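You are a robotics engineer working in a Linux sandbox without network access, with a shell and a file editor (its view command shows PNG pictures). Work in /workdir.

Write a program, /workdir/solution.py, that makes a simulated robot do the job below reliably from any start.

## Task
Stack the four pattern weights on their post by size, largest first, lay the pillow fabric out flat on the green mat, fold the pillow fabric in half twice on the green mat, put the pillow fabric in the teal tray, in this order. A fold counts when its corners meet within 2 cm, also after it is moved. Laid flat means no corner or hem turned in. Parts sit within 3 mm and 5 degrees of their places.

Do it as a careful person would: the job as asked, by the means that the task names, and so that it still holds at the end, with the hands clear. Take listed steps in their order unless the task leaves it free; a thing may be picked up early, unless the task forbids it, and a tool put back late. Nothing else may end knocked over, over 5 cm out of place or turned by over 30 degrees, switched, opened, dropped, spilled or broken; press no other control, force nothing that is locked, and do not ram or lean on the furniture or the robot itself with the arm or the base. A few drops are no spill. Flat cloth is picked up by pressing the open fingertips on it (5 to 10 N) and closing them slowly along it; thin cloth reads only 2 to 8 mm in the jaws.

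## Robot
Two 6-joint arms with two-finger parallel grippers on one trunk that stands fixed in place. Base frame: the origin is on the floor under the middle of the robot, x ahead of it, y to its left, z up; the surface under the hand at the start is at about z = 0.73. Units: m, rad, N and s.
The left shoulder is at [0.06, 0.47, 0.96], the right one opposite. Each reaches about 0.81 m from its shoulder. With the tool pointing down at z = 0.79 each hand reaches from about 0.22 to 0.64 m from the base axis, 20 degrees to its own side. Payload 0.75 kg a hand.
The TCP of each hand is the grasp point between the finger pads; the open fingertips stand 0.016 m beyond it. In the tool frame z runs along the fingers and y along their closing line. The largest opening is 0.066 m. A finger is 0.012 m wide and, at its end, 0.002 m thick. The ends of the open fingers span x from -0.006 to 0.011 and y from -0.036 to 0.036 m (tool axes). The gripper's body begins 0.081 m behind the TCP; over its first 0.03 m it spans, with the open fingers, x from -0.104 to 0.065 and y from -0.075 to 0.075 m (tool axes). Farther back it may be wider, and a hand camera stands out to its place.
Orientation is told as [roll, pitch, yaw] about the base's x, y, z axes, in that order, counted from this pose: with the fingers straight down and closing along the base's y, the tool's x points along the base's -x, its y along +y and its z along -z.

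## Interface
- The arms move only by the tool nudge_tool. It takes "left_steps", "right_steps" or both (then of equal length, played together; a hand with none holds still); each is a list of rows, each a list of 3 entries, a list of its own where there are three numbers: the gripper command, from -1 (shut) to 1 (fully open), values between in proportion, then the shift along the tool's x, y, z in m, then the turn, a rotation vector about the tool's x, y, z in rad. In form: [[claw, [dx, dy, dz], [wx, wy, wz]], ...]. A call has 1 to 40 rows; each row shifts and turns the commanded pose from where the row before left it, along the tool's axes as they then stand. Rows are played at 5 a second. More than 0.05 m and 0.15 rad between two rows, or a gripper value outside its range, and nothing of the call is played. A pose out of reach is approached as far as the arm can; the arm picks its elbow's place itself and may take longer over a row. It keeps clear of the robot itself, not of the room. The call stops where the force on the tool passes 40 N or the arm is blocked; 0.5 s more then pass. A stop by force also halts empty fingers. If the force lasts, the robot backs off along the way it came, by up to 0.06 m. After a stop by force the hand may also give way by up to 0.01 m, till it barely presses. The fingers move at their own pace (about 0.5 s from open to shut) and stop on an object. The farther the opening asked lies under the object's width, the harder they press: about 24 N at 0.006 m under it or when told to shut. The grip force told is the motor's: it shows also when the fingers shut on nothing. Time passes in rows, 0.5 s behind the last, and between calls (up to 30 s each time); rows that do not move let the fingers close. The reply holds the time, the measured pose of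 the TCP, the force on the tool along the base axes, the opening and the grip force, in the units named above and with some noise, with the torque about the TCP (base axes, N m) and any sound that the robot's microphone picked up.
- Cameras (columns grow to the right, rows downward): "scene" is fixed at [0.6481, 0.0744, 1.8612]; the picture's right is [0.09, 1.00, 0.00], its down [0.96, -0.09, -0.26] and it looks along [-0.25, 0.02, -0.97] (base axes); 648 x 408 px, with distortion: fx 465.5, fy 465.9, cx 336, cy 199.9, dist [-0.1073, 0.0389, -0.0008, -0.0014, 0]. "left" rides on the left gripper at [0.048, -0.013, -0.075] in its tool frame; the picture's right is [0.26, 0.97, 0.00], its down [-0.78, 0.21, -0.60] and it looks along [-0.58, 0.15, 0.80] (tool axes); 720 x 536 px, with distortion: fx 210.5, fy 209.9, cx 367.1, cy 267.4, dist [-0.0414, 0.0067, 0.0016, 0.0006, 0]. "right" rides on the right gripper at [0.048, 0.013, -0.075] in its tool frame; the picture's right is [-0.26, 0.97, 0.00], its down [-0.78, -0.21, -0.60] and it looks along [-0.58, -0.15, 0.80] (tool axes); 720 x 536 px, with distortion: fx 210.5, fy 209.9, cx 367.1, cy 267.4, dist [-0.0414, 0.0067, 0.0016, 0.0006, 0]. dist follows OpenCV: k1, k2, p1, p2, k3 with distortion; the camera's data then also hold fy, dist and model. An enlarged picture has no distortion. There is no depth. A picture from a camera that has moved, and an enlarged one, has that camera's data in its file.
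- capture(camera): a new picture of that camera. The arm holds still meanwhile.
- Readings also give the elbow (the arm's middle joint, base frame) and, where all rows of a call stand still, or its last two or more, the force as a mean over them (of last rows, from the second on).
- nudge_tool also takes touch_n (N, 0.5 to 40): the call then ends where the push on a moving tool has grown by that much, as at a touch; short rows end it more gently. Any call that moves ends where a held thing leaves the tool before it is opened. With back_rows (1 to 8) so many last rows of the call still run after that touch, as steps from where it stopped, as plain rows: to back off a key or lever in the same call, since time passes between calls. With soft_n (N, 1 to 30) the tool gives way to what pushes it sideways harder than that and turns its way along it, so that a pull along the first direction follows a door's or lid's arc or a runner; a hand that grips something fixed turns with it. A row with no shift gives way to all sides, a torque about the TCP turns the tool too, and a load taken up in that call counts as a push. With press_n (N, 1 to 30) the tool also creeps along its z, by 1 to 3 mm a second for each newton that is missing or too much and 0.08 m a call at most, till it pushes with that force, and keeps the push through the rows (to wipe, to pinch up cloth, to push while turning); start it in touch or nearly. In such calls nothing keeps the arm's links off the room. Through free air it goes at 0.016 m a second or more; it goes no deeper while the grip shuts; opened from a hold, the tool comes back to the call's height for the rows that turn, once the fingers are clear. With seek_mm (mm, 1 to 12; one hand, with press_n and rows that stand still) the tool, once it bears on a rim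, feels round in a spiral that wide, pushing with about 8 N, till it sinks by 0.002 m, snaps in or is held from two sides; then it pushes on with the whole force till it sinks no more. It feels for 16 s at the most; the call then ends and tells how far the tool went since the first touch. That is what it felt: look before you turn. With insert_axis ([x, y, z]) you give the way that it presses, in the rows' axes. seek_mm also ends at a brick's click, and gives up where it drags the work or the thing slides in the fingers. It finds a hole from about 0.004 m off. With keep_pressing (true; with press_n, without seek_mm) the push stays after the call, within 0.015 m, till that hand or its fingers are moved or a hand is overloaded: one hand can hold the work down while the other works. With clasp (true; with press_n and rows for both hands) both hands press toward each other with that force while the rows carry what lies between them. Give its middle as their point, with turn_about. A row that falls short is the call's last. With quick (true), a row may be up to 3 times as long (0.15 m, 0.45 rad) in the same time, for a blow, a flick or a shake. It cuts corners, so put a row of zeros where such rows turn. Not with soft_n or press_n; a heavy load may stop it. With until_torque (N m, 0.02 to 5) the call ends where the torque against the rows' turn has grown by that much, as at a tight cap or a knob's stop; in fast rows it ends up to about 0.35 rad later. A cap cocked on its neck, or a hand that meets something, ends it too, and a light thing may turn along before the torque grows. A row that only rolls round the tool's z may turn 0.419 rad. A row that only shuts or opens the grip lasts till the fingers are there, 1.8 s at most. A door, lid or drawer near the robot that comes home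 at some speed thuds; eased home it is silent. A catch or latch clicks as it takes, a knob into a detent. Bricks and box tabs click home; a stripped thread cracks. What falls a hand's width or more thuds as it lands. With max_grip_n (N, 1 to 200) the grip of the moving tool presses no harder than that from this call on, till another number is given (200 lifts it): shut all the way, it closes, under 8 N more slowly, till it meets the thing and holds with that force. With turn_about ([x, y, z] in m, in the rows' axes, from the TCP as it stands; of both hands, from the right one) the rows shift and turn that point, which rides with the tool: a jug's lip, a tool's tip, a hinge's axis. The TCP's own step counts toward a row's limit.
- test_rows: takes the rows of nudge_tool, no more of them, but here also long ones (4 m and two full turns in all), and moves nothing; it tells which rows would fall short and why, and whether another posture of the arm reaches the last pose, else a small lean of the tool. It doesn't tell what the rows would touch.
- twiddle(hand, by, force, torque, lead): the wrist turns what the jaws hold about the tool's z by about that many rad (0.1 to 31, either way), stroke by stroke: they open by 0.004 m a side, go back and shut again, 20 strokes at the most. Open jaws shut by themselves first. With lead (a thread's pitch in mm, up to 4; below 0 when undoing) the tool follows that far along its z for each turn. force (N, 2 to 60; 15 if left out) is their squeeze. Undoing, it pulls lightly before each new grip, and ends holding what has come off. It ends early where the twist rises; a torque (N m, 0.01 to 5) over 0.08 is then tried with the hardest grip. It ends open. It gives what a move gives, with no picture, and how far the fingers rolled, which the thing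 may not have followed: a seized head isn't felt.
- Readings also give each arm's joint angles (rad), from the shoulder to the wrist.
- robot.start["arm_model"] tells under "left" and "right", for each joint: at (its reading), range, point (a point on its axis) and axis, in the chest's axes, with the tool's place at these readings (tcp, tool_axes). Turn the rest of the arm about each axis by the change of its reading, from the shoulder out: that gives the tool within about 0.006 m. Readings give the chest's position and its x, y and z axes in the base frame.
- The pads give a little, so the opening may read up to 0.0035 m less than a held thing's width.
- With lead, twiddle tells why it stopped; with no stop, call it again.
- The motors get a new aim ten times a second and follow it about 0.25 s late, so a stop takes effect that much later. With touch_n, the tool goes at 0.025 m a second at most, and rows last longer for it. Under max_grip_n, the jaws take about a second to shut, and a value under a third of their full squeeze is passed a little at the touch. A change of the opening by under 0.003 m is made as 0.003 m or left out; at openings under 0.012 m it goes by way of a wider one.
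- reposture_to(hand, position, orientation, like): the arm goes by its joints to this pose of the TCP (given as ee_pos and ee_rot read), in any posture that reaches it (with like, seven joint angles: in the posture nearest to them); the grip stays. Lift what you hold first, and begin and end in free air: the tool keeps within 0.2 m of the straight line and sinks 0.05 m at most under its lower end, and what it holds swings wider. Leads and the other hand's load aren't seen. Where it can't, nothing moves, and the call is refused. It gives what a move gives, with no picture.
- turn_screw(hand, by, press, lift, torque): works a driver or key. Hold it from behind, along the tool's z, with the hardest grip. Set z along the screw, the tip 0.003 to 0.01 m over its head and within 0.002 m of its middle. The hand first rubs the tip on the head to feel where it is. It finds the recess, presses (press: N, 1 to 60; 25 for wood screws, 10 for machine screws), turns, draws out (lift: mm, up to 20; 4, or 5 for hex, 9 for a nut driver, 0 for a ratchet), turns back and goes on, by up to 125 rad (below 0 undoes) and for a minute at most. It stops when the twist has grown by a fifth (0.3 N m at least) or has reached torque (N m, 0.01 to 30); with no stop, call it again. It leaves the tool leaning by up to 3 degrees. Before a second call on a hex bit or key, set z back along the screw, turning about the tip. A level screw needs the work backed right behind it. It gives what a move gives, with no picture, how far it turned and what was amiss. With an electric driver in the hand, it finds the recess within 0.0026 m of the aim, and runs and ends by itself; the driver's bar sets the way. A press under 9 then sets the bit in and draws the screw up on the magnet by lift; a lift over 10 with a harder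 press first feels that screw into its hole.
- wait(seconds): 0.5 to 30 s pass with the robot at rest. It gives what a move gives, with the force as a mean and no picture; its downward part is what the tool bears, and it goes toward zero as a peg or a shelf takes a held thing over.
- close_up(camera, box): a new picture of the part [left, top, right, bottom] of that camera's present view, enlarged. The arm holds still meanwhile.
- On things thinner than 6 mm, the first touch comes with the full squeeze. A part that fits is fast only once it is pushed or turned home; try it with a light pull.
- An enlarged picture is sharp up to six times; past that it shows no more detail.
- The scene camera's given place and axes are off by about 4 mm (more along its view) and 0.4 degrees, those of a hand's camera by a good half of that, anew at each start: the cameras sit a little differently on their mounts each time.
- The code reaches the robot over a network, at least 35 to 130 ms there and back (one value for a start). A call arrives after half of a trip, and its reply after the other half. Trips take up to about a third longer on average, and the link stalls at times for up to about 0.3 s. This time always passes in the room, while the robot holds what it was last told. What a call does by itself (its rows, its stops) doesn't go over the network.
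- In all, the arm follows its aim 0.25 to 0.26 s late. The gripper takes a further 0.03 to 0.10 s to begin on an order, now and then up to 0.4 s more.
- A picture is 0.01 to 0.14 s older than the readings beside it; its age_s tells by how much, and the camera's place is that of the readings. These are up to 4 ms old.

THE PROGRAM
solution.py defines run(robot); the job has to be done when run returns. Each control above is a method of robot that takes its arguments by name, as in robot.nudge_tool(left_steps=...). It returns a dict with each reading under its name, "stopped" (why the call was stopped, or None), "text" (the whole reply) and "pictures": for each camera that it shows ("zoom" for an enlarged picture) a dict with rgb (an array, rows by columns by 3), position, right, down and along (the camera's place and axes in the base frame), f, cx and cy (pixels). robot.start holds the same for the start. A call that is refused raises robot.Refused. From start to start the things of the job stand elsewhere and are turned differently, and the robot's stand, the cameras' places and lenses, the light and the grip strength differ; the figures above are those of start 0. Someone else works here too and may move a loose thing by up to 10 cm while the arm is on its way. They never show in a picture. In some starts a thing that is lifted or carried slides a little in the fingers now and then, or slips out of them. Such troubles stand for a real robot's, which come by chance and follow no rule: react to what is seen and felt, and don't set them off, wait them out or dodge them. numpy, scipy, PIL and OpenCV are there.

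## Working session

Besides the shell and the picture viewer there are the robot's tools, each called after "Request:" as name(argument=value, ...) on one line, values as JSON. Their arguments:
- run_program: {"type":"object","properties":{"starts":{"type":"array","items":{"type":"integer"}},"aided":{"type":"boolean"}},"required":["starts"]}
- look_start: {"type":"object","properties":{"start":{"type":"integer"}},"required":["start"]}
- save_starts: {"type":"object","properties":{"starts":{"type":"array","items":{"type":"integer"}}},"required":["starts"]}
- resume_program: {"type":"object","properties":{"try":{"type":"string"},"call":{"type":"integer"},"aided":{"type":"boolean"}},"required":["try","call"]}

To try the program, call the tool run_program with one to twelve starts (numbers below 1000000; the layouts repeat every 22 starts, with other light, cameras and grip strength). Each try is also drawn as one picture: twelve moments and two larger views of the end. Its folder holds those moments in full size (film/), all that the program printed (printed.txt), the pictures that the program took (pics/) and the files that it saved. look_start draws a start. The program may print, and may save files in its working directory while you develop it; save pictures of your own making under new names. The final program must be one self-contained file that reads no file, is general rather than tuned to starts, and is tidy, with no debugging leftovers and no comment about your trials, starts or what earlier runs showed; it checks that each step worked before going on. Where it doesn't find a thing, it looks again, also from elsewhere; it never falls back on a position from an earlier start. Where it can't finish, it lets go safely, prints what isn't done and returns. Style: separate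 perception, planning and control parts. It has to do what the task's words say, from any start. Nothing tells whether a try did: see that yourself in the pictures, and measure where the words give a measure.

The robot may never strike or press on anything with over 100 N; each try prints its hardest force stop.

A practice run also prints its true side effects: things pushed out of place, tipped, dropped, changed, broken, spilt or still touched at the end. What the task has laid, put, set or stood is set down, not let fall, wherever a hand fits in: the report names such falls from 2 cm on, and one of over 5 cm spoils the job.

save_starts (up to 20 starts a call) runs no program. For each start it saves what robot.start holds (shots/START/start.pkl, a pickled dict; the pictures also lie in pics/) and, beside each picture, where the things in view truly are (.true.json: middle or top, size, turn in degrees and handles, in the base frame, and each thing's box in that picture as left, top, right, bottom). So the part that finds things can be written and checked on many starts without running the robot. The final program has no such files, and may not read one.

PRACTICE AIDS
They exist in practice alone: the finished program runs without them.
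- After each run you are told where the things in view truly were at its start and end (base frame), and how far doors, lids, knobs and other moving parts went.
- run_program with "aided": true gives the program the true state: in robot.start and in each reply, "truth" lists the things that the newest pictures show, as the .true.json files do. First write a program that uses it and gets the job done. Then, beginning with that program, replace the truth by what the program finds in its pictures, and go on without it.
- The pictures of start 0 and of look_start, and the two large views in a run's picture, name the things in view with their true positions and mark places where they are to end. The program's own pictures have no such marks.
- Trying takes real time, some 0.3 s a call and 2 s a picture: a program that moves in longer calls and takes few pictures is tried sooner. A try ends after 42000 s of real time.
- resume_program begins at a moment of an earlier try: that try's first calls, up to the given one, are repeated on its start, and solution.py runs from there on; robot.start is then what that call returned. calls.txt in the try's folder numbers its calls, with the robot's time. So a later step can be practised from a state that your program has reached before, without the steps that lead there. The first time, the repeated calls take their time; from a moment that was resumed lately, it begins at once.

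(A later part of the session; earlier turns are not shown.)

```bash
cd /workdir && cat src/40_fabric_plan.py
```

```text
# How far inside the rim the fingertips are set down, how wide they open, and the angle from a tip's
# middle line to the pleat that they raise.
Bite = namedtuple("Bite", "margin opening slant")
HEAP_BITE = Bite(0.008, 0.05, 0.0)
# Where a hand has a corner, along and across the corner's middle line, and how it is turned from that line.
Grip = namedtuple("Grip", "offset skew")
HANGING_GRIP = Grip(np.array([0.022, 0.0]), 0.0)
# How much fabric the jaws gather, how hard they press on it, and between which openings they then hold
# a clean pleat: a thinner one lacks a layer, and a thicker one is bunched.
Pleat = namedtuple("Pleat", "width push thickness")
CREASE_PLEAT = Pleat(PLEAT_WIDTH, 7.0, (0.0020, 0.004))
END_PLEAT = Pleat(0.054, 8.0, (0.00215, 0.006))
PACKET_PLEAT = Pleat(0.036, 14.0, (0.0029, 0.02))
# At the strip's end: how far inside its open and its creased side the hands take it,
# and how far they lean away from each other.
END_INSET = {True: 0.014, False: 0.02}
END_LEAN = {"left": 0.3, "right": 0.45}


def hem_bite(hand, way):
    """The bite that gathers the end of a hem which both hands will hold, and will lay down going ahead (1) or back (-1)."""
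    return Bite(0.01, PLEAT_WIDTH, -way * SIDE[hand] * np.pi / 4)


def plan_pinch(arm, table, place, facing, opening, twist, lean=(0, 0)):
    """The pose that sets both fingertips on the fabric about a place, and what it costs."""
    pose, cost = hand_pose(arm, above(place, table.floor_at(place)), facing, table.obstacles, opening, twist,
                           level=True, inside=table.vessels.get(table.vessel_at(place)), lean=lean)
    return raised(pose, 0.001 + 0.004 * abs(pose.axes[2, 0])), cost


def plan_bite(arm, table, tip, bite, swing=0.0):
    """The pose in which to pinch a tip that will then be turned by some angle, and what it costs."""
    edges = heading(bearing(tip.inward) + np.array([-np.pi / 4, np.pi / 4]))
    outward = bearing(arm.outward(tip.place))
    facing = heading(outward + min((wrapped(bearing(tip.inward) + bite.slant + half - outward) for half in (0, np.pi)),
                                   key=lambda twist: max(1.3 * abs(twist), abs(twist + swing))))
    for freedom in (1.5, 0.2):
        place = tip.place + (bite.margin + bite.opening / 2 * np.abs(edges @ leftward(facing))) @ edges
        pose, cost = plan_pinch(arm, table, place, facing, bite.opening, freedom)
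        facing = facing_of(pose)
    return pose, cost


def grip_on(corner, pose):
    return Grip(np.array([corner.inward, leftward(corner.inward)]) @ (pose.point[:2] - corner.place),
                bearing(facing_of(pose)) - bearing(corner.inward))


def plan_release(arm, table, grip, corner):
    """The pose in which a hand has a held corner in a given place."""
    place = corner.place + grip.offset @ [corner.inward, leftward(corner.inward)]
    return plan_pinch(arm, table, place, heading(bearing(corner.inward) + grip.skew), PLEAT_WIDTH, 0.8)[0]


def plan_scoop(arm, table, seen):
    """The pose with one fingertip on the mat before the packet's closed end, and the other on its four layers."""
    ahead, way = seen.box.axes.T
    return plan_pinch(arm, table, seen.rim_toward(way) + (0.005 - PACKET_PLEAT.width / 2) * way, ahead, PACKET_PLEAT.width, 0.0)[0]


def plan_tray_entry(tray):
    """The poses through which the hand draws the packet over the tray's nearer end wall and onto its floor.

    The fingers end up leaning, so that they clear the far wall and the held end falls outward."""
    ahead = tray.axes[:, 0]
    return [Pose(above(tray.place((0.004, past - tray.size[1] / 2)), height), turn(lean * np.r_[ahead, 0]) @ hand_axes(ahead))
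            for past, height, lean in ((-0.05, 0.09, 0.0), (0.04, 0.1, 0.0), (0.15, 0.09, 0.2), (0.195, 0.03, 0.35), (0.197, 0.013, 0.35))]


def plan_heap_grip(arms, table, seen, tried):
    """The hand and the place on its rim by which to lift a heap of fabric, away from places tried in vain.

    In a vessel the fingers have most room at the middle of a side."""
    tips, vessel = seen.corners() + seen.tips(), table.vessels.get(table.vessel_at(seen.middle))
    if vessel:
        floor = vessel.outline.grown(-0.012)
        tips = [Tip(floor.place(side * floor.size / 2 + aside * leftward(side)), -floor.axes @ side, np.pi + 3 * abs(aside))
                for side, aside in product(heading(np.arange(4) * np.pi / 2), (-0.035, -0.012, 0.012, 0.035))]

    def cost(option):
        hand, tip = option
        return (0.03 * plan_bite(arms[hand], table, tip, HEAP_BITE)[1] + 0.5 * abs(tip.angle - np.pi / 2)
                + 2 * abs(table.mat.local(tip.place)[1]) + 0.8 * tip.place[0]
                + 0.2 * sum(length(tip.place - place) < 0.015 for place in tried))

    return min(product(HANDS, tips), key=cost)


def crowding(table, spot):
    """By how much the flat fabric on a spot would come too near to what stands around."""
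    rim = np.linspace(spot.corners, np.roll(spot.corners, 1, axis=0), 16)
    return max(0.015 - clearance(table.obstacles, above(rim)).min(), 0)


def plan_spot(table):
    """Where the flat fabric is to lie: on the mat, near the robot, and clear of what stands around."""
    mat, tall = table.mat, [thing for thing in table.obstacles if thing.height > 0.02]

    def cost(spot):
        elbow_room = clearance(tall, above(spot.corners))
        return (30 * crowding(table, spot) + 30 * max(0.015 - mat.depth(spot.corners).min(), 0)
                + 30 * np.sum(np.maximum(0.09 - elbow_room, 0) ** 2) + abs(spot.middle[0] - 0.46) + 3 * spot.yaw ** 2
                + 0.5 * abs(mat.local(spot.middle)[1]))

    return min((Rectangle(mat.place((x, y)), FABRIC_SIZE, mat.yaw + yaw) for x, y, yaw in product(
        np.arange(-0.04, 0.041, 0.01), np.arange(-0.05, 0.051, 0.005), np.arange(-0.2, 0.21, 0.04))), key=cost)


def next_corner(arm, table, seen, bite, held, loosed):
    """The corner that shares a long hem with a held one, once the fabric has been trailed away from the robot
    by that corner and by another point; None if it is hidden. It trails on that point's side."""
    tips = [tip for tip in seen.tips() if tip.angle < 2.1 and tip.place[0] < seen.rim[:, 0].min() + 0.08
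            and length(tip.place - held[:2]) > length(tip.place - loosed[:2]) - 0.02
            and plan_bite(arm, table, tip, bite)[1] < 10]
    return min(tips, key=lambda tip: abs(length(above(tip.place) - held) - HEM_SPAN - 0.03), default=None)


def plan_stretch(seen, line):
    """The strokes, by hand, that draw the fabric taut between a right and a left corner."""
    right, left = (seen.corners()[index] for index in line)
    pull = unit(left.place - right.place) * np.clip(seen.shortfall(line) / 2 + 0.004, 0.005, 0.04)
    return {hand: (corner.place + 0.035 * corner.inward, SIDE[hand] * pull) for hand, corner in zip(HANDS, (left, right))}


def plan_stroke(arm, table, place, shift):
    """The pose in which shut fingertips begin a stroke, and what it costs."""
    floor, inside = table.floor_at(place), table.vessels.get(table.vessel_at(place))
    pose, cost = max((hand_pose(arm, above(end, floor), None, table.obstacles, STROKING_JAWS, 1.5, inside=inside)
                      for end in (place, place + shift)), key=lambda option: option[1])
    return Pose(above(place, floor + 0.002), pose.axes), cost


def plan_rub(arms, table, seen, index):
    """How to roll a turned-in corner open: the hand that rubs outward over it, its shift, and where both hands
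    begin, as the other one holds the fabric down; None if they cannot get there."""
    hand, corner, outward = HANDS[index < 2], seen.corners()[index].place, seen.box.diagonals[index]
    plans = {OTHER[hand]: plan_stroke(arms[OTHER[hand]], table, corner - 0.28 * outward, np.zeros(2)),
             hand: plan_stroke(arms[hand], table, corner - 0.035 * outward, 0.065 * outward)}
    if max(cost for _, cost in plans.values()) < 10:
        return hand, 0.065 * outward, {side: pose for side, (pose, _) in plans.items()}
    return None


def plan_crease_grips(arms, table, seen):
    """The poses that pinch the flat fabric near the middles of its short hems."""
    middles = np.array([corner.place for corner in seen.corners()])[np.array([(2, 3), (0, 1)])].mean(1)
    grips = {}
    for hand, middle in zip(HANDS, middles):
        inward = SIDE[hand] * unit(middles[1] - middles[0])
        end = next(place for place in middle + np.arange(-0.03, 0.2, 0.001)[:, None] * inward if seen.depth(place) > 0)
        grips[hand], cost = plan_pinch(arms[hand], table, end + 0.03 * inward, inward, CREASE_PLEAT.width, 0.0)
        log('cost', cost, grips[hand].point, grips[hand].axes[:, 2])  #dev
        if cost > 10:
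            raise Mishap("the crease is out of reach")
    return grips


def plan_trail(grips, ahead):
    """The poses through which two hands lift the fabric by its crease, and trail it down toward the robot:
    so far that both halves are drawn straight."""
    middle = (grips["left"].point + grips["right"].point) / 2
    stations = [(0.0, 0.17), (0.135, 0.17), (0.12, 0.143), (0.05, 0.123), (0.0, 0.08), (-0.05, 0.02), (-0.12, 0.008)]
    paths = {hand: [] for hand in HANDS}
    for (way, height), (hand, grip) in product(stations, grips.items()):
        place = middle[:2] + way * ahead
        tilt = turn(-np.clip(3 * (place[0] - 0.47), 0, 0.7) * np.r_[leftward(ahead), 0])
        paths[hand].append(Pose(above(place, height) + 0.99 * (grip.point - middle), tilt @ grip.axes))
    return {hand: path[:2] for hand, path in paths.items()}, {hand: path[2:] for hand, path in paths.items()}


def turning_stages(table, lying, goal):
    """The places through which folded fabric is slid and turned to a goal, giving way sideways to what stands around."""
    stages = []
    for share in np.linspace(0, 1, 12):
        stage = Rectangle((1 - share) * lying.middle + share * goal.middle, lying.size, (1 - share) * lying.yaw + share * goal.yaw)
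        room = min(share, 1 - share) * 0.2
        stages.append(min((stage._replace(middle=stage.middle + [0, aside]) for aside in np.linspace(-room, room, 21)),
                          key=lambda option: 30 * crowding(table, option) + length(option.middle - stage.middle)))
    return stages


def plan_strip_turn(arms, table, lying, side):
    """The poses through which shut fingertips turn the strip, till the end that lay on one side points at the robot."""
    goal = Rectangle(np.array([0.492, 0.005 + table.mat.middle[1] / 4]), None, SIDE[side] * 1.59)
    paths = {hand: [] for hand in HANDS}
    for stage, hand in product(turning_stages(table, lying, goal), HANDS):
        place = stage.place((0.0, SIDE[hand] * (0.13 if hand == side else 0.095)))
        facing = heading(stage.yaw - goal.yaw / 2 - 0.75 * SIDE[hand])
        pose, _ = hand_pose(arms[hand], above(place, 0.002), facing, table.obstacles, STROKING_JAWS, lean=0.3 * arms[hand].outward(place))
        paths[hand].append(raised(pose, 0.005 * length(pose.axes[2, :2])))
    return paths


def plan_end_grips(seen, side):
    """The poses with one fingertip on the mat before the strip's near end and the other on both its layers,
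    and the way along the strip. Its open side is given."""
    corners = seen.hem(-1)
    across = unit(corners["left"].place - corners["right"].place)
    ahead, grips = -leftward(across), {}
    for hand, corner in corners.items():
        inward = -SIDE[hand] * across
        place = corner.place + END_INSET[hand == side] * inward
        edge = (seen.nearest(place + 0.004 * inward - 0.005 * ahead) - place) @ ahead
        grips[hand] = Pose(above(place + (edge + END_PLEAT.width / 2 - 0.006) * ahead, 0.0045),
                           turn(-0.05 * np.r_[across, 0]) @ hand_axes(across, END_LEAN[hand], inward))
    return grips, ahead


def plan_end_carry(arms, table, grips, middle, ahead, stations):
    """The poses through which both hands carry the strip's end. A station tells how far the end goes ahead of
    a place, how high it is, and how far the fingers point back, so that the end will fall forward."""
    across, half = leftward(ahead), P.get('span', 0.505) * length(grips["left"].point - grips["right"].point)
    paths = {hand: [] for hand in HANDS}
    for (way, height, tilt), hand in product(stations, HANDS):
        point = above(middle + way * ahead + SIDE[hand] * half * across, height)
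        options = [Pose(point, turn(back * np.r_[across, 0]) @ hand_axes(across, END_LEAN[hand] + more, -SIDE[hand] * across))
                   for back in np.arange(tilt, -0.31, -0.05) for more in (0.0, 0.07, 0.14)]
        paths[hand].append(next((pose for pose in options if arms[hand].overreach(*pose) < -0.004), options[-1]))
    return paths


def plan_end_place(lower, grips, side):
    """From the strip's far half: the middle of the place where its other end belongs, and the way along it."""
    corners = {hand: lower.tip_toward(np.array([1.0, SIDE[hand]])).place for hand in HANDS}
    across = unit(corners["left"] - corners["right"])
    half = 0.495 * length(grips["left"].point - grips["right"].point)
    return corners[side] - SIDE[side] * (END_INSET[True] + half) * across, -leftward(across)


def plan_end_presses(seen, side):
    """The ways by which shut fingertips come down from behind on the packet's far end, near its loose corners."""
    ahead, across = seen.box.axes.T
    corner, inward = seen.tip_toward(ahead + SIDE[side] * across).place, -SIDE[side] * across
    return [[Pose(above(corner - back * ahead + inset * inward, height), hand_axes(across, 0.4, inward))
             for back, height in ((0.05, 0.04), (0.045, 0.02), (0.016, 0.016), (0.016, 0.005))] for inset in (0.008, 0.035, 0.01)]


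def plan_packet_turn(arm, table, lying):
    """The poses through which the left hand's open fingertips turn the packet, till it lies before the tray
    with its closed end toward that."""
    tray, mat = table.vessels["teal tray"].outline, table.mat
    place = mat.place(np.clip(mat.local(tray.place((0.0, -0.34))), (-0.115, -0.13), (0.05, 0.13)))
    return [plan_pinch(arm, table, stage.middle, heading(stage.yaw - 0.2), FULL_OPENING, 0.0)[0]
            for stage in turning_stages(table, lying, Rectangle(place, None, tray.yaw - np.pi / 2))]


def held_across(spot, ahead, span, height):
    """Both hands' points when they hold an edge across a spot, some way ahead of its middle."""
    return {hand: above(spot.place((ahead, SIDE[hand] * span / 2)), height) for hand in HANDS}


def landing(drop, height):
    """For fabric that hangs down by a drop: how far short of its place and how high the held edge
    goes on the way down, so that the rest trails out behind it."""
    return [(drop + 0.05, drop + 0.04), (drop + 0.05, drop + 0.015), (0.78 * drop, 0.78 * drop),
            (0.03, 0.02 + height), (0.0, height)]


def plan_carry(arms, table, facings, stations):
    """Each holding hand's poses through stations, which tell the fingertips' points by hand.

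    Two hands that hold the fabric up lean away from each other, so that they keep clear of it."""
    paths = {hand: [] for hand in stations[0]}
    for station in stations:
        middle = np.mean(list(station.values()), axis=0)
        for hand, point in station.items():
            lean = unit((middle - point)[:2]) * max(point[2] - TABLE_Z, 1.2 - 7 * length((middle - point)[:2]))
            outward = bearing(arms[hand].outward(point))
            facing = heading(outward + np.clip(wrapped(bearing(facings[hand]) - outward), -2.4, 2.4))
            paths[hand].append(hand_pose(arms[hand], point, facing, table.obstacles, 0.03, 0.3, lean=lean,
                                         inside=table.vessels.get(table.vessel_at(point)))[0])
    return paths
```

```bash
cd /workdir && cat src/75_fabric.py src/55_hands.py
```

```text
def look_at_fabric(rig, table):
    """The fabric's silhouette, from an enlarged picture of wherever it lies."""
    for _ in range(3):
        extent = fabric_extent(rig.scene_view())
        if extent is not None:
            top = TopView(rig.scene_view(above(extent.grown(0.05).corners)), extent.middle,
                          length(extent.size) / 2 + 0.05, 0.001, table.floor_at(extent.middle) + 0.003)
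            for patch in fabric_patches(top):
                fab(); log('   seen', round(top.area(patch), 4), Silhouette(top, patch).box)  #dev
                return Silhouette(top, patch)
    raise Mishap("the fabric is not to be seen")


def look_afresh(rig, table):
    """Take the hands out of the way and see how everything stands; tells the fabric's silhouette."""
    park(rig)
    survey(rig, table)
    return look_at_fabric(rig, table)


def take_tip(rig, table, hand, tip, bite, later):
    """Pinch a tip of the fabric after a close look at it; its middle line is to run in another direction later.

    Tells the grip."""
    arm, swing = rig.arms[hand], wrapped(bearing(later) - bearing(tip.inward))
    pose, cost = plan_bite(arm, table, tip, bite, swing)
    if cost > 10:
        raise Mishap("a tip of the fabric is out of reach")
    if not travel(rig, {hand: pose}, bite.opening):
        raise Mishap("a hand was stopped on its way")
    if table.vessel_at(tip.place) == "basket":
        return gather(rig, hand, pose)
    tip = tip_near(rig.hand_view(hand), tip)
    closer, cost = plan_bite(arm, table, tip, bite, swing)
    log('closer', (1000 * (closer.point - pose.point)).round(), round(cost, 2))  #dev
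    return grip_on(tip, pinch(rig, hand, closer if cost < 10 else pose))


def span_of(rig):
    return float(length(rig.goal("left").point - rig.goal("right").point))


def hang_from(rig, hand, place):
    """Lift the fabric clear of everything by one hand, and bring it over a place."""
    arm, start = rig.arms[hand], rig.goal(hand)
    rig.move({hand: [reaching(arm, np.maximum(start.point, above(start.point, 0.15)), facing_of(start)),
                     reaching(arm, above(arm.within(start.point, 0.58), 0.56)),
                     reaching(arm, above(arm.within(place, 0.7), 0.55))]}, speed=0.24, rest=2)


def trail(rig, hand, stations):
    """Trail the fabric from the other hand's side across the mat; stations tell the way gone and the height."""
    hang_from(rig, hand, np.array([0.42, -0.15 * SIDE[hand]]))
    first = rig.goal(hand).point[:2]
    rig.move({hand: [reaching(rig.arms[hand], above(first + (0.0, SIDE[hand] * way), height)) for way, height in stations]})


def set_down(rig, table):
    """Lay whatever fabric the hands hold on the mat, and let go of it."""
    hands = [hand for hand in HANDS if rig.jaws[hand] <= FABRIC_GRIP]
    if len(hands) == 2:
        stations = [held_across(table.mat, -0.05, np.clip(span_of(rig), 0.22, 0.34), height) for height in (0.2, 0.02)]
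        rig.move(plan_carry(rig.arms, table, {hand: facing_of(rig.goal(hand)) for hand in HANDS}, stations))
    elif hands:
        park(rig, [OTHER[hands[0]]])
        trail(rig, hands[0], [(0.0, 0.42), (0.3, 0.1), (0.32, 0.02)])
    if hands:
        let_go(rig, hands, 0.05)


def hold_out(rig, table, spot, grips, way, stations):
    """Carry the held edge of the fabric through stations, as it is to be laid down going ahead (1) or back (-1)."""
    ahead, across = spot.axes.T
    facings = {hand: heading(bearing(-way * ahead - SIDE[hand] * across) + grips[hand].skew) for hand in HANDS}
    carry(rig, table, facings, [held_across(spot, *station) for station in stations], 0.15, rest=2)
    fab()  #dev


def sight_hanging_tip(rig, hand, twist):
    """Turn the hanging fabric, bring its lowest tip to the height of a level hand, and find it; None if it is gone."""
    arm, holder = rig.arms[hand], rig.arms[OTHER[hand]]
    top = rig.goal(OTHER[hand]).point
    region = Rectangle(top[:2], np.full(2, 0.22), bearing(arm.outward(top)))
    rig.move({hand: side_pose(arm, above(top, 0.28), 0.2)}, jaws={hand: FULL_OPENING})
    tip = hanging_tip([rig.hand_view(hand)], region._replace(size=region.size * [0, 1]), (0.01, 0.42))
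    if tip is None:
        return None
    rise = min(TABLE_Z + 0.15 - tip.point[2], TABLE_Z + 0.63 - top[2])
    height = tip.point[2] + rise - TABLE_Z
    facing = heading(bearing(holder.outward(top)) + twist)
    rig.move({OTHER[hand]: reaching(holder, top + rise * UP, facing)}, rest=2)
    views = []
    for aside in (-0.13, 0.22, 0.03):
        rig.move({hand: side_pose(arm, above(top, height + 0.05), 0.15, SIDE[hand] * aside)}, rest=1)
        views.append(rig.hand_view(hand, np.concatenate([above(region.grown(-0.03).corners, height + way)
                                                         for way in (-0.05, 0.04)])))
    return hanging_tip(views, region, (max(height - 0.06, 0.08), height + 0.05))


def take_hanging_corner(rig, hand):
    """Take the lowest corner of the fabric that hangs from the other hand, once it is turned edgeways
    to the jaws. Tells the way from grip to grip."""
    arm, holder, twist = rig.arms[hand], OTHER[hand], 0.0
    clear = side_pose(arm, above(rig.goal(holder).point, 0.28), 0.2)
    rig.swing(hand, clear)
    for tolerance in (0.55, 0.55, 0.7, 0.9, 1.6, 1.6):
        tip = sight_hanging_tip(rig, hand, twist)
        log('NOTE tip', tip_error(rig, hand, tip and tip.point))  #dev
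        if tip is None:
            break
        askew = wrapped(2 * (tip.plane - bearing(arm.outward(tip.point)))) / 2
        log('NOTE', round(np.degrees(askew)))  #dev
        twist = wrapped(2 * (twist - askew)) / 2 if abs(twist - askew) > 2.2 else twist - askew
        if abs(askew) > tolerance:
            continue
        grip = tip.point + HANGING_GRIP.offset[0] * UP
        rig.move({hand: [side_pose(arm, grip, back) for back in (0.09, 0.03)]})
        rig.hand_view(hand)  #dev
        rig.steer(hand, side_pose(arm, grip, -0.016))
        rig.set_jaws({hand: AIR_GRIP}, rows=3)
        log('PINCHED', hand, rig.opening(hand))  #dev
        if rig.opening(hand) > AIR_GRIP + 0.0003:
            chord, grip = span_of(rig), grip + 0.05 * UP
            aslant = grip + (chord - 0.04) * unit([0, SIDE[holder], 1])
            rig.move({hand: side_pose(arm, grip), holder: reaching(rig.arms[holder], aslant, facing_of(rig.goal(holder)))})
            rig.swing(hand, side_pose(arm, grip + 0.02 * UP, lean=0.4))
            return chord
        rig.set_jaws({hand: FULL_OPENING})
        rig.move({hand: side_pose(arm, grip, 0.12)})
    rig.swing(hand, side_pose(arm, clear.point, lean=0.3))
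    raise Mishap("no corner of the fabric hangs free")


def trail_next_corner(rig, table, spot, hand, chord):
    """Trail the fabric away from the robot, and let go with the hand that has no corner.

    Tells the corner for that hand to take, or None."""
    keeper, span = OTHER[hand], np.clip(chord - 0.012, 0.24, 0.44)
    grips = {keeper: HANGING_GRIP, hand: Grip(None, bearing(facing_of(rig.goal(hand))) + SIDE[hand] * np.pi / 2)}
    lane = Rectangle(np.array([0.3, spot.middle[1] / 2]), None, 0.0)
    hold_out(rig, table, lane, grips, 0, [(0.12, span - 0.01, 0.4), (0.0, span, 0.4)])
    hold_out(rig, table, lane, grips, 0, [(0.0, span, 0.37), (0.31, span, 0.09)])
    loosed = above(rig.goal(hand).point, 0.04)
    carry(rig, table, {hand: facing_of(rig.goal(hand))}, [{hand: loosed}])
    let_go(rig, [hand], 0.04)
    park(rig, [hand])
    return next_corner(rig.arms[hand], table, look_at_fabric(rig, table), hem_bite(hand, -1), rig.goal(keeper).point, loosed)


def unfurl(rig, table, spot, hand):
    """Open out the fabric that a hand holds by any point. The other hand takes the corner that hangs lowest,
    and the first one then takes the next corner. Till that gives them a long hem, they go on by turns."""
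    for _ in range(4):
        if Spy.t > KEEP.get('limit', 1e9): raise StepFailed('time')  #dev
        hang_from(rig, hand, np.array([0.44, 0.03 * SIDE[hand]]))
        corner = trail_next_corner(rig, table, spot, hand, take_hanging_corner(rig, OTHER[hand]))
        if corner is None:
            log('NOTE no corner', held_corners(rig))  #dev
            hand = OTHER[hand]
            continue
        log('NOTE', held_corners(rig), which_corner(corner))  #dev
        grip = take_tip(rig, table, hand, corner, hem_bite(hand, -1), np.array([1.0, -SIDE[hand]]))
        seen = lay_out(rig, table, spot, {hand: grip, OTHER[hand]: HANGING_GRIP}, -1, HEM_SPAN + 0.015)
        if seen.is_spread():
            return
        if seen.depth(rig.goal(hand).point) < -0.09:
            hand = OTHER[hand]
        let_go(rig, [OTHER[hand]], 0.04)
        park(rig, [OTHER[hand]])
    raise Mishap("the fabric shows no long hem")


def trail_out(rig, table, spot, grips, way, stations):
    """Hang the fabric up by the long hem in the hands and lower it through stations."""
    carry(rig, table, {hand: facing_of(rig.goal(hand)) for hand in HANDS},
          [{hand: above(rig.goal(hand).point, 0.14) for hand in HANDS}])
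    hold_out(rig, table, spot, grips, way, [(0.0, stations[0][1] - 0.005, 0.38), stations[0]])
    hold_out(rig, table, spot, grips, way, stations[1:])


def lay_out(rig, table, spot, grips, way, span=HEM_SPAN):
    """Lay the fabric on its spot by the long hem in the hands, going ahead (1) or back (-1), and let go
    if it has spread. Tells its silhouette before that."""
    trail_out(rig, table, spot, grips, way, [(way * (0.14 - short), span, height) for short, height in landing(0.3, 0.024)])
    seen = look_at_fabric(rig, table)
    log('NOTE dis', round(1000 * seen.disorder(-way)), *map(which_corner, seen.hem(-way).values()))  #dev
    if seen.is_spread():
        unpinch(rig, table, grips, hem_corners(*spot.corners[list(Silhouette.HEMS[way])], way))
    return seen


def take_hem(rig, table, spot, seen, way):
    """Take the far (1) or the near (-1) hem by both its ends; tells the grips."""
    ahead, across = spot.axes.T
    grips = {}
    for hand, corner in seen.hem(way).items():
        grips[hand] = take_tip(rig, table, hand, corner, hem_bite(hand, way), -way * ahead - SIDE[hand] * across)
        if len(grips) == 1:
            rig.move({hand: shifted(rig.goal(hand), -0.03 * SIDE[hand] * across)})
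    log('grips', grips)  #dev
    return grips


def smooth(rig, table, seen):
    """Stretch slack lines and rub turned-in corners open, each once at most; tells the fabric's silhouette."""
    done = []
    while seen.is_spread():
        gaps(); log('NOTE', ''.join('xo'[int(o)] for o in seen.open_corners()), round(1000 * seen.deepest_dent()), round(1000 * table.mat.depth(seen.rim).min()))  #dev
        opened = seen.open_corners()
        slack = [line for line in (*seen.HEMS.values(), *seen.DIAGONALS)
                 if line not in done and seen.shortfall(line) > 0.012 and opened[list(line)].all()]
        tucked = [index for index in range(4) if index not in done and not opened[index]]
        if seen.worst_shortfall() > 0.04 or opened.sum() < 2:
            break
        if tucked:
            done.append(tucked[0])
            plan = plan_rub(rig.arms, table, seen, tucked[0])
            log('NOTE rub', tucked[0], plan is not None)  #dev
            if plan:
                rub(rig, *plan)
        elif slack and opened.all():
            done.append(max(slack, key=seen.shortfall))
            log('NOTE stretch', *done[-1])  #dev
            stroke(rig, table, plan_stretch(seen, done[-1]))
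        else:
            break
        seen = look_afresh(rig, table)
    return seen


def spread_out(rig, table, tried):
    """Get the fabric to lie flat on the mat, from whatever state it is in; tells its silhouette."""
    way = 1
    for _ in range(8):
        seen, spot = smooth(rig, table, look_afresh(rig, table)), plan_spot(table)
        if table.mat.depth(seen.rim).min() > -0.003 and seen.is_flat():
            return seen
        if Spy.t > KEEP.get('limit', 1e9): raise StepFailed('time')  #dev
        if seen.is_spread():
            way = min((-1, 1), key=lambda option: seen.disorder(option) + 0.005 * (option == way))
            log('NOTE relay', way)  #dev
            if not lay_out(rig, table, spot, take_hem(rig, table, spot, seen, way), way).is_spread():
                raise Mishap("a corner has slipped out")
        else:
            hand, tip = plan_heap_grip(rig.arms, table, seen, tried)
            tried.append(tip.place)
            take_tip(rig, table, hand, tip, HEAP_BITE, tip.inward)
            unfurl(rig, table, spot, hand)
    raise Mishap("the fabric does not lie flat")


def travel(rig, poses, opening=None, rest=0):
    """Go over everything on the table to above the given poses."""
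    paths = {}
    for hand, pose in poses.items():
        paths[hand] = [end if end.point[2] > TABLE_Z + TRAVEL_HEIGHT else Pose(above(end.point, TRAVEL_HEIGHT), end.axes)
                       for end in (rig.goal(hand), pose)]
    return rig.move(paths, speed=0.23, jaws=None if opening is None else dict.fromkeys(poses, opening), rest=rest)


def lead(rig, paths, **options):
    """Move hands that have the fabric; a stop on the way is a mishap."""
    if not rig.move(paths, **options):
        raise Mishap("a hand was stopped on its way")


def carry(rig, table, facings, stations, speed=0.2, rest=0):
    """Lead the hands that hold the fabric through stations."""
    lead(rig, plan_carry(rig.arms, table, facings, stations), speed=speed, rest=rest)


def press_down(rig, poses, push=PINCH_PUSH):
    """Set the fingertips of one or both hands down with a push; False if they are stopped on the way."""
    if max(rig.goal(hand).point[2] - pose.point[2] for hand, pose in poses.items()) > 0.025:
        rig.move({hand: raised(pose, 0.012) for hand, pose in poses.items()})
    touches = {hand: shifted(pose, rig.miss(hand)[:2]) for hand, pose in poses.items()}
    for again in range(4):
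        aims = {hand: [touch, rig.arms[hand].pressing(touch, rig.aim[hand], push)][bool(again):] for hand, touch in touches.items()}
        if not rig.move(aims, speed=0.06):
            return False
        where(rig, *aims)  #dev
        errors = {hand: rig.tip(hand).point[2] - touch.point[2] for hand, touch in touches.items()}
        touches = {hand: raised(touches[hand], error) for hand, error in errors.items() if abs(error) > 0.0015}
        if not touches:
            break
    return True


def sweep(rig, ends, opening):
    """Draw fingertips that bear on the fabric along the table to their ends."""
    for _ in range(2):
        rig.move({hand: shifted(rig.goal(hand), end - rig.tip(hand).point[:2]) for hand, end in ends.items()},
                 speed=0.04, jaws=dict.fromkeys(ends, opening))
        where(rig)  #dev
    [rig.hand_view(h) for h in ends if KEEP.get('peek')]  #dev


def close_along(rig, hands, shift, opening):
    """Open or shut the jaws slowly, while the hands go along the table by some shift."""
    rig.move({hand: [shifted(rig.goal(hand), share * shift) for share in np.linspace(0, 1, 9)[1:]] for hand in hands},
             jaws=dict.fromkeys(hands, opening))


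def lift_off(rig, hands):
    rig.move({hand: Pose(rig.tip(hand).point + 0.07 * UP, rig.goal(hand).axes) for hand in hands}, speed=0.15)


def gather(rig, hand, pose):
    """Take hold of the uppermost fold of a heap: a bunch of folds would tangle in the jaws."""
    for height in np.arange(0.031, 0.0, -0.008):
        rig.set_jaws({hand: HEAP_BITE.opening})
        rig.move({hand: raised(pose, height)}, speed=0.12)
        where(rig, hand); rig.hand_view(hand)  #dev
        rig.set_jaws({hand: AIR_GRIP}, rows=4)
        log('PINCHED', hand, rig.opening(hand))  #dev
        if rig.opening(hand) > 0.0015:
            break
    rig.move({hand: raised(pose, height + 0.03)}, speed=0.1)
    rig.hand_view(hand)  #dev


def pinch(rig, hand, pose):
    """Gather a pleat of the uppermost layer between the fingertips; tells where they were set down."""
    press_down(rig, {hand: pose})
    grip = rig.tip(hand)
    rig.set_jaws({hand: FABRIC_GRIP})
    rig.move({hand: raised(pose, 0.035)}, speed=0.1)
    log('PINCHED', hand, rig.opening(hand)); rig.hand_view(hand)  #dev
    return grip


def let_go(rig, hands, opening):
    """Open the jaws and draw the fingers straight up."""
    rig.set_jaws(dict.fromkeys(hands, opening))
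    lift_off(rig, hands)


def unpinch(rig, table, grips, corners):
    """Set the held corners of a hem down in their places.

    The hands come down toward each other, so that the loose ends trail out behind them and are not
    turned under. The opening fingers then draw the pleats out flat."""
    across = unit(corners["left"].place - corners["right"].place)
    ends = {hand: plan_release(rig.arms[hand], table, grips[hand], corners[hand]) for hand in HANDS}
    rig.move({hand: raised(shifted(end, -0.008 * SIDE[hand] * across), 0.02) for hand, end in ends.items()}, speed=0.12)
    pleats = {hand: end for hand, end in ends.items() if grips[hand] is not HANGING_GRIP}
    press_down(rig, {hand: shifted(end, -0.034 * SIDE[hand] * across) for hand, end in pleats.items()})
    for hand, end in pleats.items():
        sweep(rig, {hand: end.point[:2] + 0.003 * SIDE[hand] * across}, PLEAT_WIDTH)
    lift_off(rig, pleats)
    for hand in set(ends) - set(pleats):
        rig.move({hand: raised(ends[hand], 0.004)}, speed=0.1)
        let_go(rig, [hand], FULL_OPENING)


def unscoop(rig, hands, outward, opening):
    """Let go of a crease by drawing the outer fingers away, so that it falls outward."""
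    poses = {hand: rig.goal(hand) for hand in hands}
    rig.move({hand: Pose(point + np.copysign(opening / 2, axes[:2, 1] @ outward) * axes[:, 1], axes)
              for hand, (point, axes) in poses.items()}, 0.04, dict.fromkeys(hands, opening))
    lift_off(rig, hands)


def swivel(rig, paths, opening):
    """Turn folded fabric on the mat under the fingertips."""
    starts = {hand: path[0] for hand, path in paths.items()}
    if not (travel(rig, starts, opening) and press_down(rig, starts, 7.5)):
        raise Mishap("a hand was stopped on its way")
    rig.move({hand: [Pose(pose.point + rig.goal(hand).point - path[0].point, pose.axes) for pose in path[1:]]
              for hand, path in paths.items()}, speed=0.06)
    where(rig)  #dev
    lift_off(rig, paths)
    rig.move({hand: shifted(rig.goal(hand), -0.08 * rig.arms[hand].outward(path[-1].point)) for hand, path in paths.items()})


def rub(rig, hand, shift, starts):
    """Hold the fabric down with one hand, and let the other one's fingertips slide lightly over it."""
    if travel(rig, starts, STROKING_JAWS):
        press_down(rig, {OTHER[hand]: starts[OTHER[hand]]}, 11.0)
        press_down(rig, {hand: starts[hand]}, 1.5)
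        rig.move({hand: shifted(rig.goal(hand), shift)}, speed=0.04)
        lift_off(rig, HANDS)


def stroke(rig, table, strokes, push=PINCH_PUSH):
    """Shift the fabric under the fingertips of one or both hands; a stroke tells a place and a shift."""
    plans = {hand: plan_stroke(rig.arms[hand], table, *path) for hand, path in strokes.items()}
    poses = {hand: pose for hand, (pose, _) in plans.items()}
    if max(cost for _, cost in plans.values()) < 10 and travel(rig, poses, STROKING_JAWS):
        press_down(rig, poses, push)
        sweep(rig, {hand: rig.tip(hand).point[:2] + shift for hand, (_, shift) in strokes.items()}, STROKING_JAWS)
        lift_off(rig, strokes)
```

```bash
cd /workdir && cat src/00_head.py src/20_fabric_view.py
```

```text
"""Stack the pattern weights on their post, then spread, fold and put away the pillow fabric.

Parts, in order: geometry, perception (pictures to places), planning (places to
hand poses), control (hand poses to robot calls) and the job that ties them up.

All places are told in the base frame as pinned to the cutting mat: its inch grid
is the target against which the scene camera and both arms are calibrated.
"""
import re
from collections import namedtuple
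from itertools import product

import cv2
import numpy as np
from scipy import ndimage
from scipy.interpolate import interp1d
from scipy.optimize import least_squares
from scipy.spatial.transform import Rotation

STEPS = ("stack the weights on their post", "lay the fabric out flat", "fold it in half twice", "put it in the teal tray")
FABRIC_ROUNDS = 8
HANDS = ("left", "right")
OTHER = {"left": "right", "right": "left"}
SIDE = {"left": 1.0, "right": -1.0}
TABLE_Z = 0.73
GRID_PITCH = 0.0254
MAT_SIZE = np.array([0.42, 0.52])
FULL_OPENING = 0.066
FINGERTIP = np.array([0.003, 0.0, 0.0155])  # from the TCP, in tool axes
FABRIC_SIZE = np.array([0.31, 0.435])
STRIP_SIZE = FABRIC_SIZE * [0.5, 1]  # folded once
PACKET_SIZE = FABRIC_SIZE / 2  # folded twice
WEIGHT_DIAMETERS = (0.058, 0.050, 0.042, 0.034)
WEIGHT_THICKNESS = 0.014
WEIGHT_HOLE = 0.011
WEIGHT_UNDER_TIPS = 0.0025  # how far a held weight stands out below the fingertips
POST_BASE_DIAMETER = 0.09
POST_BASE_HEIGHT = 0.012
POST_HEIGHT = 0.084
TRAVEL_HEIGHT = 0.125
PINCH_PUSH = 4.5
FABRIC_GRIP = 0.002  # the opening that holds the fabric without creasing it for good
AIR_GRIP = 0.0008  # the opening that holds a single corner
STROKING_JAWS = 0.006
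PLEAT_WIDTH = 0.048  # how much of a hem a pinch gathers
HEM_SPAN = 0.35  # between two hands that hold a long hem taut by its gathered ends
TOOL_DOWN = np.diag([-1.0, 1.0, -1.0])
UP = np.array([0.0, 0.0, 1.0])


class StepFailed(Exception):
    """A step of the job cannot be completed."""


class Mishap(Exception):
    """The fabric has not gone as meant, and has to be taken up afresh."""


# ======================================================================== geometry

Pose = namedtuple("Pose", "point axes")


def turn(vector):
    """Rotation matrix of a rotation vector."""
    return cv2.Rodrigues(np.asarray(vector, float))[0]


def turn_vector(matrix):
    return Rotation.from_matrix(matrix).as_rotvec()


def length(vectors):
    return np.linalg.norm(vectors, axis=-1)


def unit(vectors):
    return np.asarray(vectors) / np.maximum(length(vectors), 1e-9)[..., None]


def bearing(vector):
    return float(np.arctan2(vector[1], vector[0]))


def wrapped(angle):
    return (angle + np.pi) % (2 * np.pi) - np.pi


def heading(angle):
    return np.stack([np.cos(angle), np.sin(angle)], -1)


def leftward(vector):
    """A plane vector turned by a quarter turn."""
    return np.array([-vector[1], vector[0]])


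def above(places, height=0.0):
    """Points at a height over the table."""
    places = np.asarray(places, float)[..., :2]
    return np.concatenate([places, np.full_like(places[..., :1], TABLE_Z + height)], -1)


def blend(first, second, share):
    swing = turn_vector(first.axes.T @ second.axes)
    return Pose(first.point + share * (second.point - first.point), first.axes @ turn(share * swing))


class Rectangle(namedtuple("Rectangle", "middle size yaw")):
    """A rectangle on the table; its first axis is the one nearer to the base's x."""

    @classmethod
    def around(cls, places):
        middle, size, degrees = cv2.minAreaRect(np.float32(places[:, :2] * 1000))
        quarters = round(degrees / 90)
        size = size[::-1] if quarters % 2 else size
        return cls(np.array(middle) / 1000, np.array(size) / 1000, np.radians(degrees - 90 * quarters))

    @property
    def axes(self):
        return np.array([heading(self.yaw), leftward(heading(self.yaw))]).T

    @property
    def corners(self):
        return self.place(np.array([[-1, -1], [1, -1], [1, 1], [-1, 1]]) * self.size / 2)

    @property
    def diagonals(self):
        """The directions in which the corners point."""
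        return heading(self.yaw + np.pi / 4 * np.array([-3, -1, 1, 3]))

    def grown(self, margin):
        return self._replace(size=self.size + 2 * margin)

    def place(self, local):
        return self.middle + np.asarray(local) @ self.axes.T

    def local(self, places):
        return (np.asarray(places)[..., :2] - self.middle) @ self.axes

    def depth(self, places):
        """How far places lie inside the outline; negative outside."""
        return (self.size / 2 - np.abs(self.local(places))).min(-1)


def tint(rgb):
    """How far colours lie from green toward magenta: about 0 for grey, and the same in light and shade."""
    light = np.log(cv2.GaussianBlur(np.float32(rgb), (0, 0), 1.0) + 12)
    return light @ np.float32([1, -2, 1])


def orange_coloured(rgb):
    hue, saturation, _ = hue_saturation_value(rgb)
    return (hue > 5) & (hue < 28) & (saturation > 0.4) & (tint(rgb) > 0.13)


def print_of(rgb):
    """The print's figure: high on its lavender leaves, low on its orange ground."""
    light = np.log(np.float32(rgb) + 12)
    return cv2.GaussianBlur(light[..., 2] - light[..., 0], (0, 0), 1.5)


def printed(top):
    """Where a map shows the orange and lavender print."""
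    _, saturation, value = hue_saturation_value(top.rgb)
    tints, orange = tint(top.rgb), orange_coloured(top.rgb)
    if top.area(orange) < 2e-4:
        return np.zeros_like(orange)
    bright = value > 0.4 * np.median(value[orange])
    mask = (tints > np.median(tints[orange]) - 0.27) & (bright | (saturation > 0.35))
    mask &= cv2.dilate(np.uint8(orange & bright), top.disc(0.036)) > 0
    return top.opened(top.closed(mask, 0.003), 0.003)


def fabric_patches(top):
    """The parts of a map that show the print, largest first."""
    return top.patches(printed(top), 4e-4)


def mirror_line(view, place, across):
    """How far the fabric's middle line passes from a place, in a direction across it; None if it does not show.

    The print is mirrored about that line."""
    top = TopView(view, place, 0.09, 0.001, 0.002)
    figure, shown = print_of(top.rgb), cv2.erode(np.uint8(printed(top)), top.disc(0.004))
    layers, matches = np.dstack([figure, shown]), []
    for slant in np.linspace(-0.16, 0.16, 9):
        axes = heading(bearing(across) + slant + np.array([0, np.pi / 2]))
        strip = top.sample(place[:2] + 0.001 * np.moveaxis(np.mgrid[-60:61, -50:51:2], 0, -1) @ axes, layers)
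        for offset in range(-25, 26):
            ahead, behind = strip[63 + offset:96 + offset], strip[25 + offset:58 + offset][::-1]
            both = ahead[..., 1] * behind[..., 1] > 0.99
            if both.sum() > 250:
                matches.append((np.corrcoef(ahead[both, 0], behind[both, 0])[0, 1], offset, slant))
    score, offset, slant = max(matches, default=(0, 0, 0))
    log('NOTE axis', round(score, 2), offset, round(slant, 2))  #dev
    return 0.001 * offset if score > 0.6 else None


Tip = namedtuple("Tip", "place inward angle")


def hem_corners(right, left, way):
    """The corners at the ends of a far (1) or a near (-1) hem, by the hand on their side."""
    across = unit(left - right)
    return {hand: Tip(place, unit(way * leftward(across) - SIDE[hand] * across), np.pi / 2)
            for hand, place in (("right", right), ("left", left))}


class Silhouette:
    """The fabric's outline on the table."""

    SPACING = 0.002
    HEMS = {-1: (0, 3), 1: (1, 2)}  # the near and the far one, as lines from a right corner to a left one
    DIAGONALS = ((0, 2), (1, 3))
    OPEN_CORNER = 0.026  # the most bluntness that an open corner shows

    def __init__(self, top, patch):
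        self.top = top
        self.area = top.area(patch)
        self.middle = top.places[patch].mean(0)
        rim = ndimage.gaussian_filter1d(top.outline(patch), 1.5, axis=0, mode="wrap")
        run = np.r_[0, np.cumsum(length(np.diff(rim, axis=0)))]
        self.rim = np.stack([np.interp(np.arange(0, run[-1], self.SPACING), run, part) for part in rim.T], -1)
        self.box = Rectangle.around(self.rim)

    def depth(self, place):
        """How far a place lies inside the outline; negative outside."""
        return cv2.pointPolygonTest(np.float32(self.rim), (float(place[0]), float(place[1])), True)

    def stretch(self, place, distance):
        """The rim from a place on for some way: anticlockwise, or back if the distance is negative."""
        steps = np.arange(int(abs(distance) / self.SPACING) + 1) * int(np.sign(distance))
        return self.rim[(np.argmin(length(self.rim - place)) + steps) % len(self.rim)]

    def tip_at(self, place):
        ahead, behind = (unit(self.stretch(place, way)[-1] - place) for way in (0.045, -0.045))
        angle = (bearing(behind) - bearing(ahead)) % (2 * np.pi)
        return Tip(place, heading(bearing(ahead) + angle / 2), angle)

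    def tip_toward(self, direction):
        return self.tip_at(self.rim[np.argmax(self.rim @ direction)])

    def tips(self):
        """The outline's pointed places, anticlockwise."""
        angles = np.array([self.tip_at(place).angle for place in self.rim])
        sharpest = angles == ndimage.minimum_filter1d(angles, 31, mode="wrap")
        return [self.tip_at(place) for place in self.rim[sharpest & (angles < 2.3)]]

    def corners(self):
        """The four outermost tips: near right, far right, far left, near left."""
        return [self.tip_toward(outward) for outward in self.box.diagonals]

    def nearest(self, place):
        return self.rim[np.argmin(length(self.rim - place[:2]))]

    def rim_toward(self, direction):
        """Where a line from the middle leaves the outline."""
        return self.rim[np.argmax(unit(self.rim - self.middle) @ direction)]

    def hem(self, way):
        """The corners of the far (1) or the near (-1) hem, by the hand on their side."""
        return hem_corners(*(self.corners()[index].place for index in self.HEMS[way]), way)

    def bluntness(self, place, outward):
        """How broad a corner's very end is: a corner that is turned in or under ends in a straight edge."""
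        end = self.rim[length(self.rim - place) < 0.05] - place
        ways = heading(bearing(outward) + np.linspace(-0.2, 0.2, 5))
        return max(np.ptp(end[end @ way > (end @ way).max() - 0.003] @ leftward(way)) for way in ways)

    def corner_print(self, index):
        """The print in a corner by the millimetre, from 4 mm inside its hems on; rows run along the long one."""
        hems = [self.stretch(self.corners()[index].place, way * (-1) ** index)[12:] for way in (-0.07, 0.07)]
        axes = np.array([unit(hem[-1] - hem[0]) for hem in hems])
        normals = leftward(axes.T).T
        meeting = np.linalg.lstsq(normals, np.sum(normals * np.mean(hems, axis=1), axis=1), rcond=None)[0]
        return print_of(self.top.sample(meeting + 0.001 * np.moveaxis(np.mgrid[4:50, 4:50], 0, -1) @ axes))

    def open_corners(self):
        """Which corners lie open. The print is mirrored, so an open corner shows the same figure as another."""
        prints = [self.corner_print(index) for index in range(4)]
        likeness = [max(cv2.matchTemplate(other, own[3:-3, 3:-3], cv2.TM_CCOEFF_NORMED).max()
                        for other in prints if other is not own) for own in prints]
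        bluntness = [self.bluntness(corner.place, outward) for corner, outward in zip(self.corners(), self.box.diagonals)]
        return (np.array(likeness) > 0.55) & (np.array(bluntness) < self.OPEN_CORNER)

    def shortfall(self, line):
        """By how much two corners lie nearer to each other than on the flat fabric."""
        flat, corners = Rectangle(self.middle, FABRIC_SIZE, 0.0).corners, self.corners()
        return length(flat[line[0]] - flat[line[1]]) - length(corners[line[0]].place - corners[line[1]].place)

    def worst_shortfall(self):
        return max(self.shortfall((index - 1, index)) for index in range(4))

    def disorder(self, way):
        """Zero for a far (1) or near (-1) hem that lies at full length with open corners, and more the worse it lies."""
        line = self.HEMS[way]
        return 0.03 * np.sum(~self.open_corners()[list(line)]) + max(self.shortfall(line) - 0.02, 0)

    def deepest_dent(self):
        """How far the rim falls back behind the straight lines from corner to corner."""
        places = np.array([corner.place for corner in self.corners()])
        return max(-self.depth(place) for place in np.linspace(places, np.roll(places, 1, axis=0), 30).reshape(-1, 2))

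    def is_spread(self):
        return self.area > 0.09 and min(map(self.shortfall, self.HEMS.values())) < 0.075

    def is_flat(self):
        return (self.area > 0.972 * FABRIC_SIZE.prod() and self.open_corners().all() and self.deepest_dent() < 0.017
                and self.worst_shortfall() < 0.02)


def tip_near(view, tip, spread=0.022):
    """A tip of the fabric as a closer picture shows it; as it was, if it is not to be seen."""
    top = TopView(view, tip.place, 0.13, 0.001, 0.002)
    for patch in fabric_patches(top)[:1]:
        rim = Silhouette(top, patch).rim
        near = rim[length(rim - tip.place) < spread]
        if len(near):
            return tip._replace(place=near[np.argmin(near @ tip.inward)])
    return tip


def lower_layers_end(view, strip):
    """The side on which the lower layer stands out at the end of a strip that lies with its hems on the far side."""
    ends = [corner.place for corner in strip.hem(1).values()]
    shift = mirror_line(view, np.mean(ends, axis=0) - 0.04 * strip.box.axes[:, 0], strip.box.axes[:, 1])
    return "left" if (shift or 0.0) < 0 else "right"


def fabric_extent(view):
    """A rectangle around the fabric, wherever it is on the table; None if it is not to be seen."""
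    top = TopView(view, (0.5, 0.0), 0.75, 0.002, 0.02)
    patches = [patch for patch in fabric_patches(top) if top.area(patch) > 0.004]
    return Rectangle.around(top.outline(patches[0])) if patches else None


# The lowest point of hanging fabric, and the bearing along which the fabric lies flat just above it.
HangingTip = namedtuple("HangingTip", "point plane")


def hanging_tip(views, region, heights):
    """The lowest tip of fabric that hangs over a region, between two heights, as all the pictures
    allow it; None if none hangs there."""
    step = 0.003
    local = np.array(list(product(*(np.arange(-half, half + step / 2, step) for half in region.size / 2))))
    points = np.array([above(region.place(local), height) for height in np.arange(*heights, step)])
    masks = [cv2.erode(cv2.dilate(255 * np.uint8(orange_coloured(view.rgb)), np.ones((13, 13))), np.ones((9, 9)))
             for view in views]
    filled = np.all([view.sample(points, mask) > 127 for view, mask in zip(views, masks)], axis=0)
    levels = np.nonzero(filled.any(1))[0]
    levels = max(np.split(levels, 1 + np.nonzero(np.diff(levels) * step > 0.025)[0]), key=len)
    if len(levels) * step < 0.015:
        return None
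    lowest, body = points[levels[0]][filled[levels[0]]][0], points[filled]
    end = body[(length(body - lowest) < 0.05) & (body[:, 2] < lowest[2] + 0.023), :2]
    middle = body[length(body - lowest) < 0.025, :2].mean(0)
    sights = np.array([bearing(middle - view.pose.point[:2]) for view in views])
    widths = np.ptp(end @ leftward(heading(sights).T), axis=0)
    planes = np.linspace(0, np.pi, 36, endpoint=False)
    misfit = length(0.004 + 0.044 * np.abs(np.sin(planes[:, None] - sights)) - widths)
    return HangingTip(np.r_[middle, lowest[2]], planes[np.argmin(misfit)])
```

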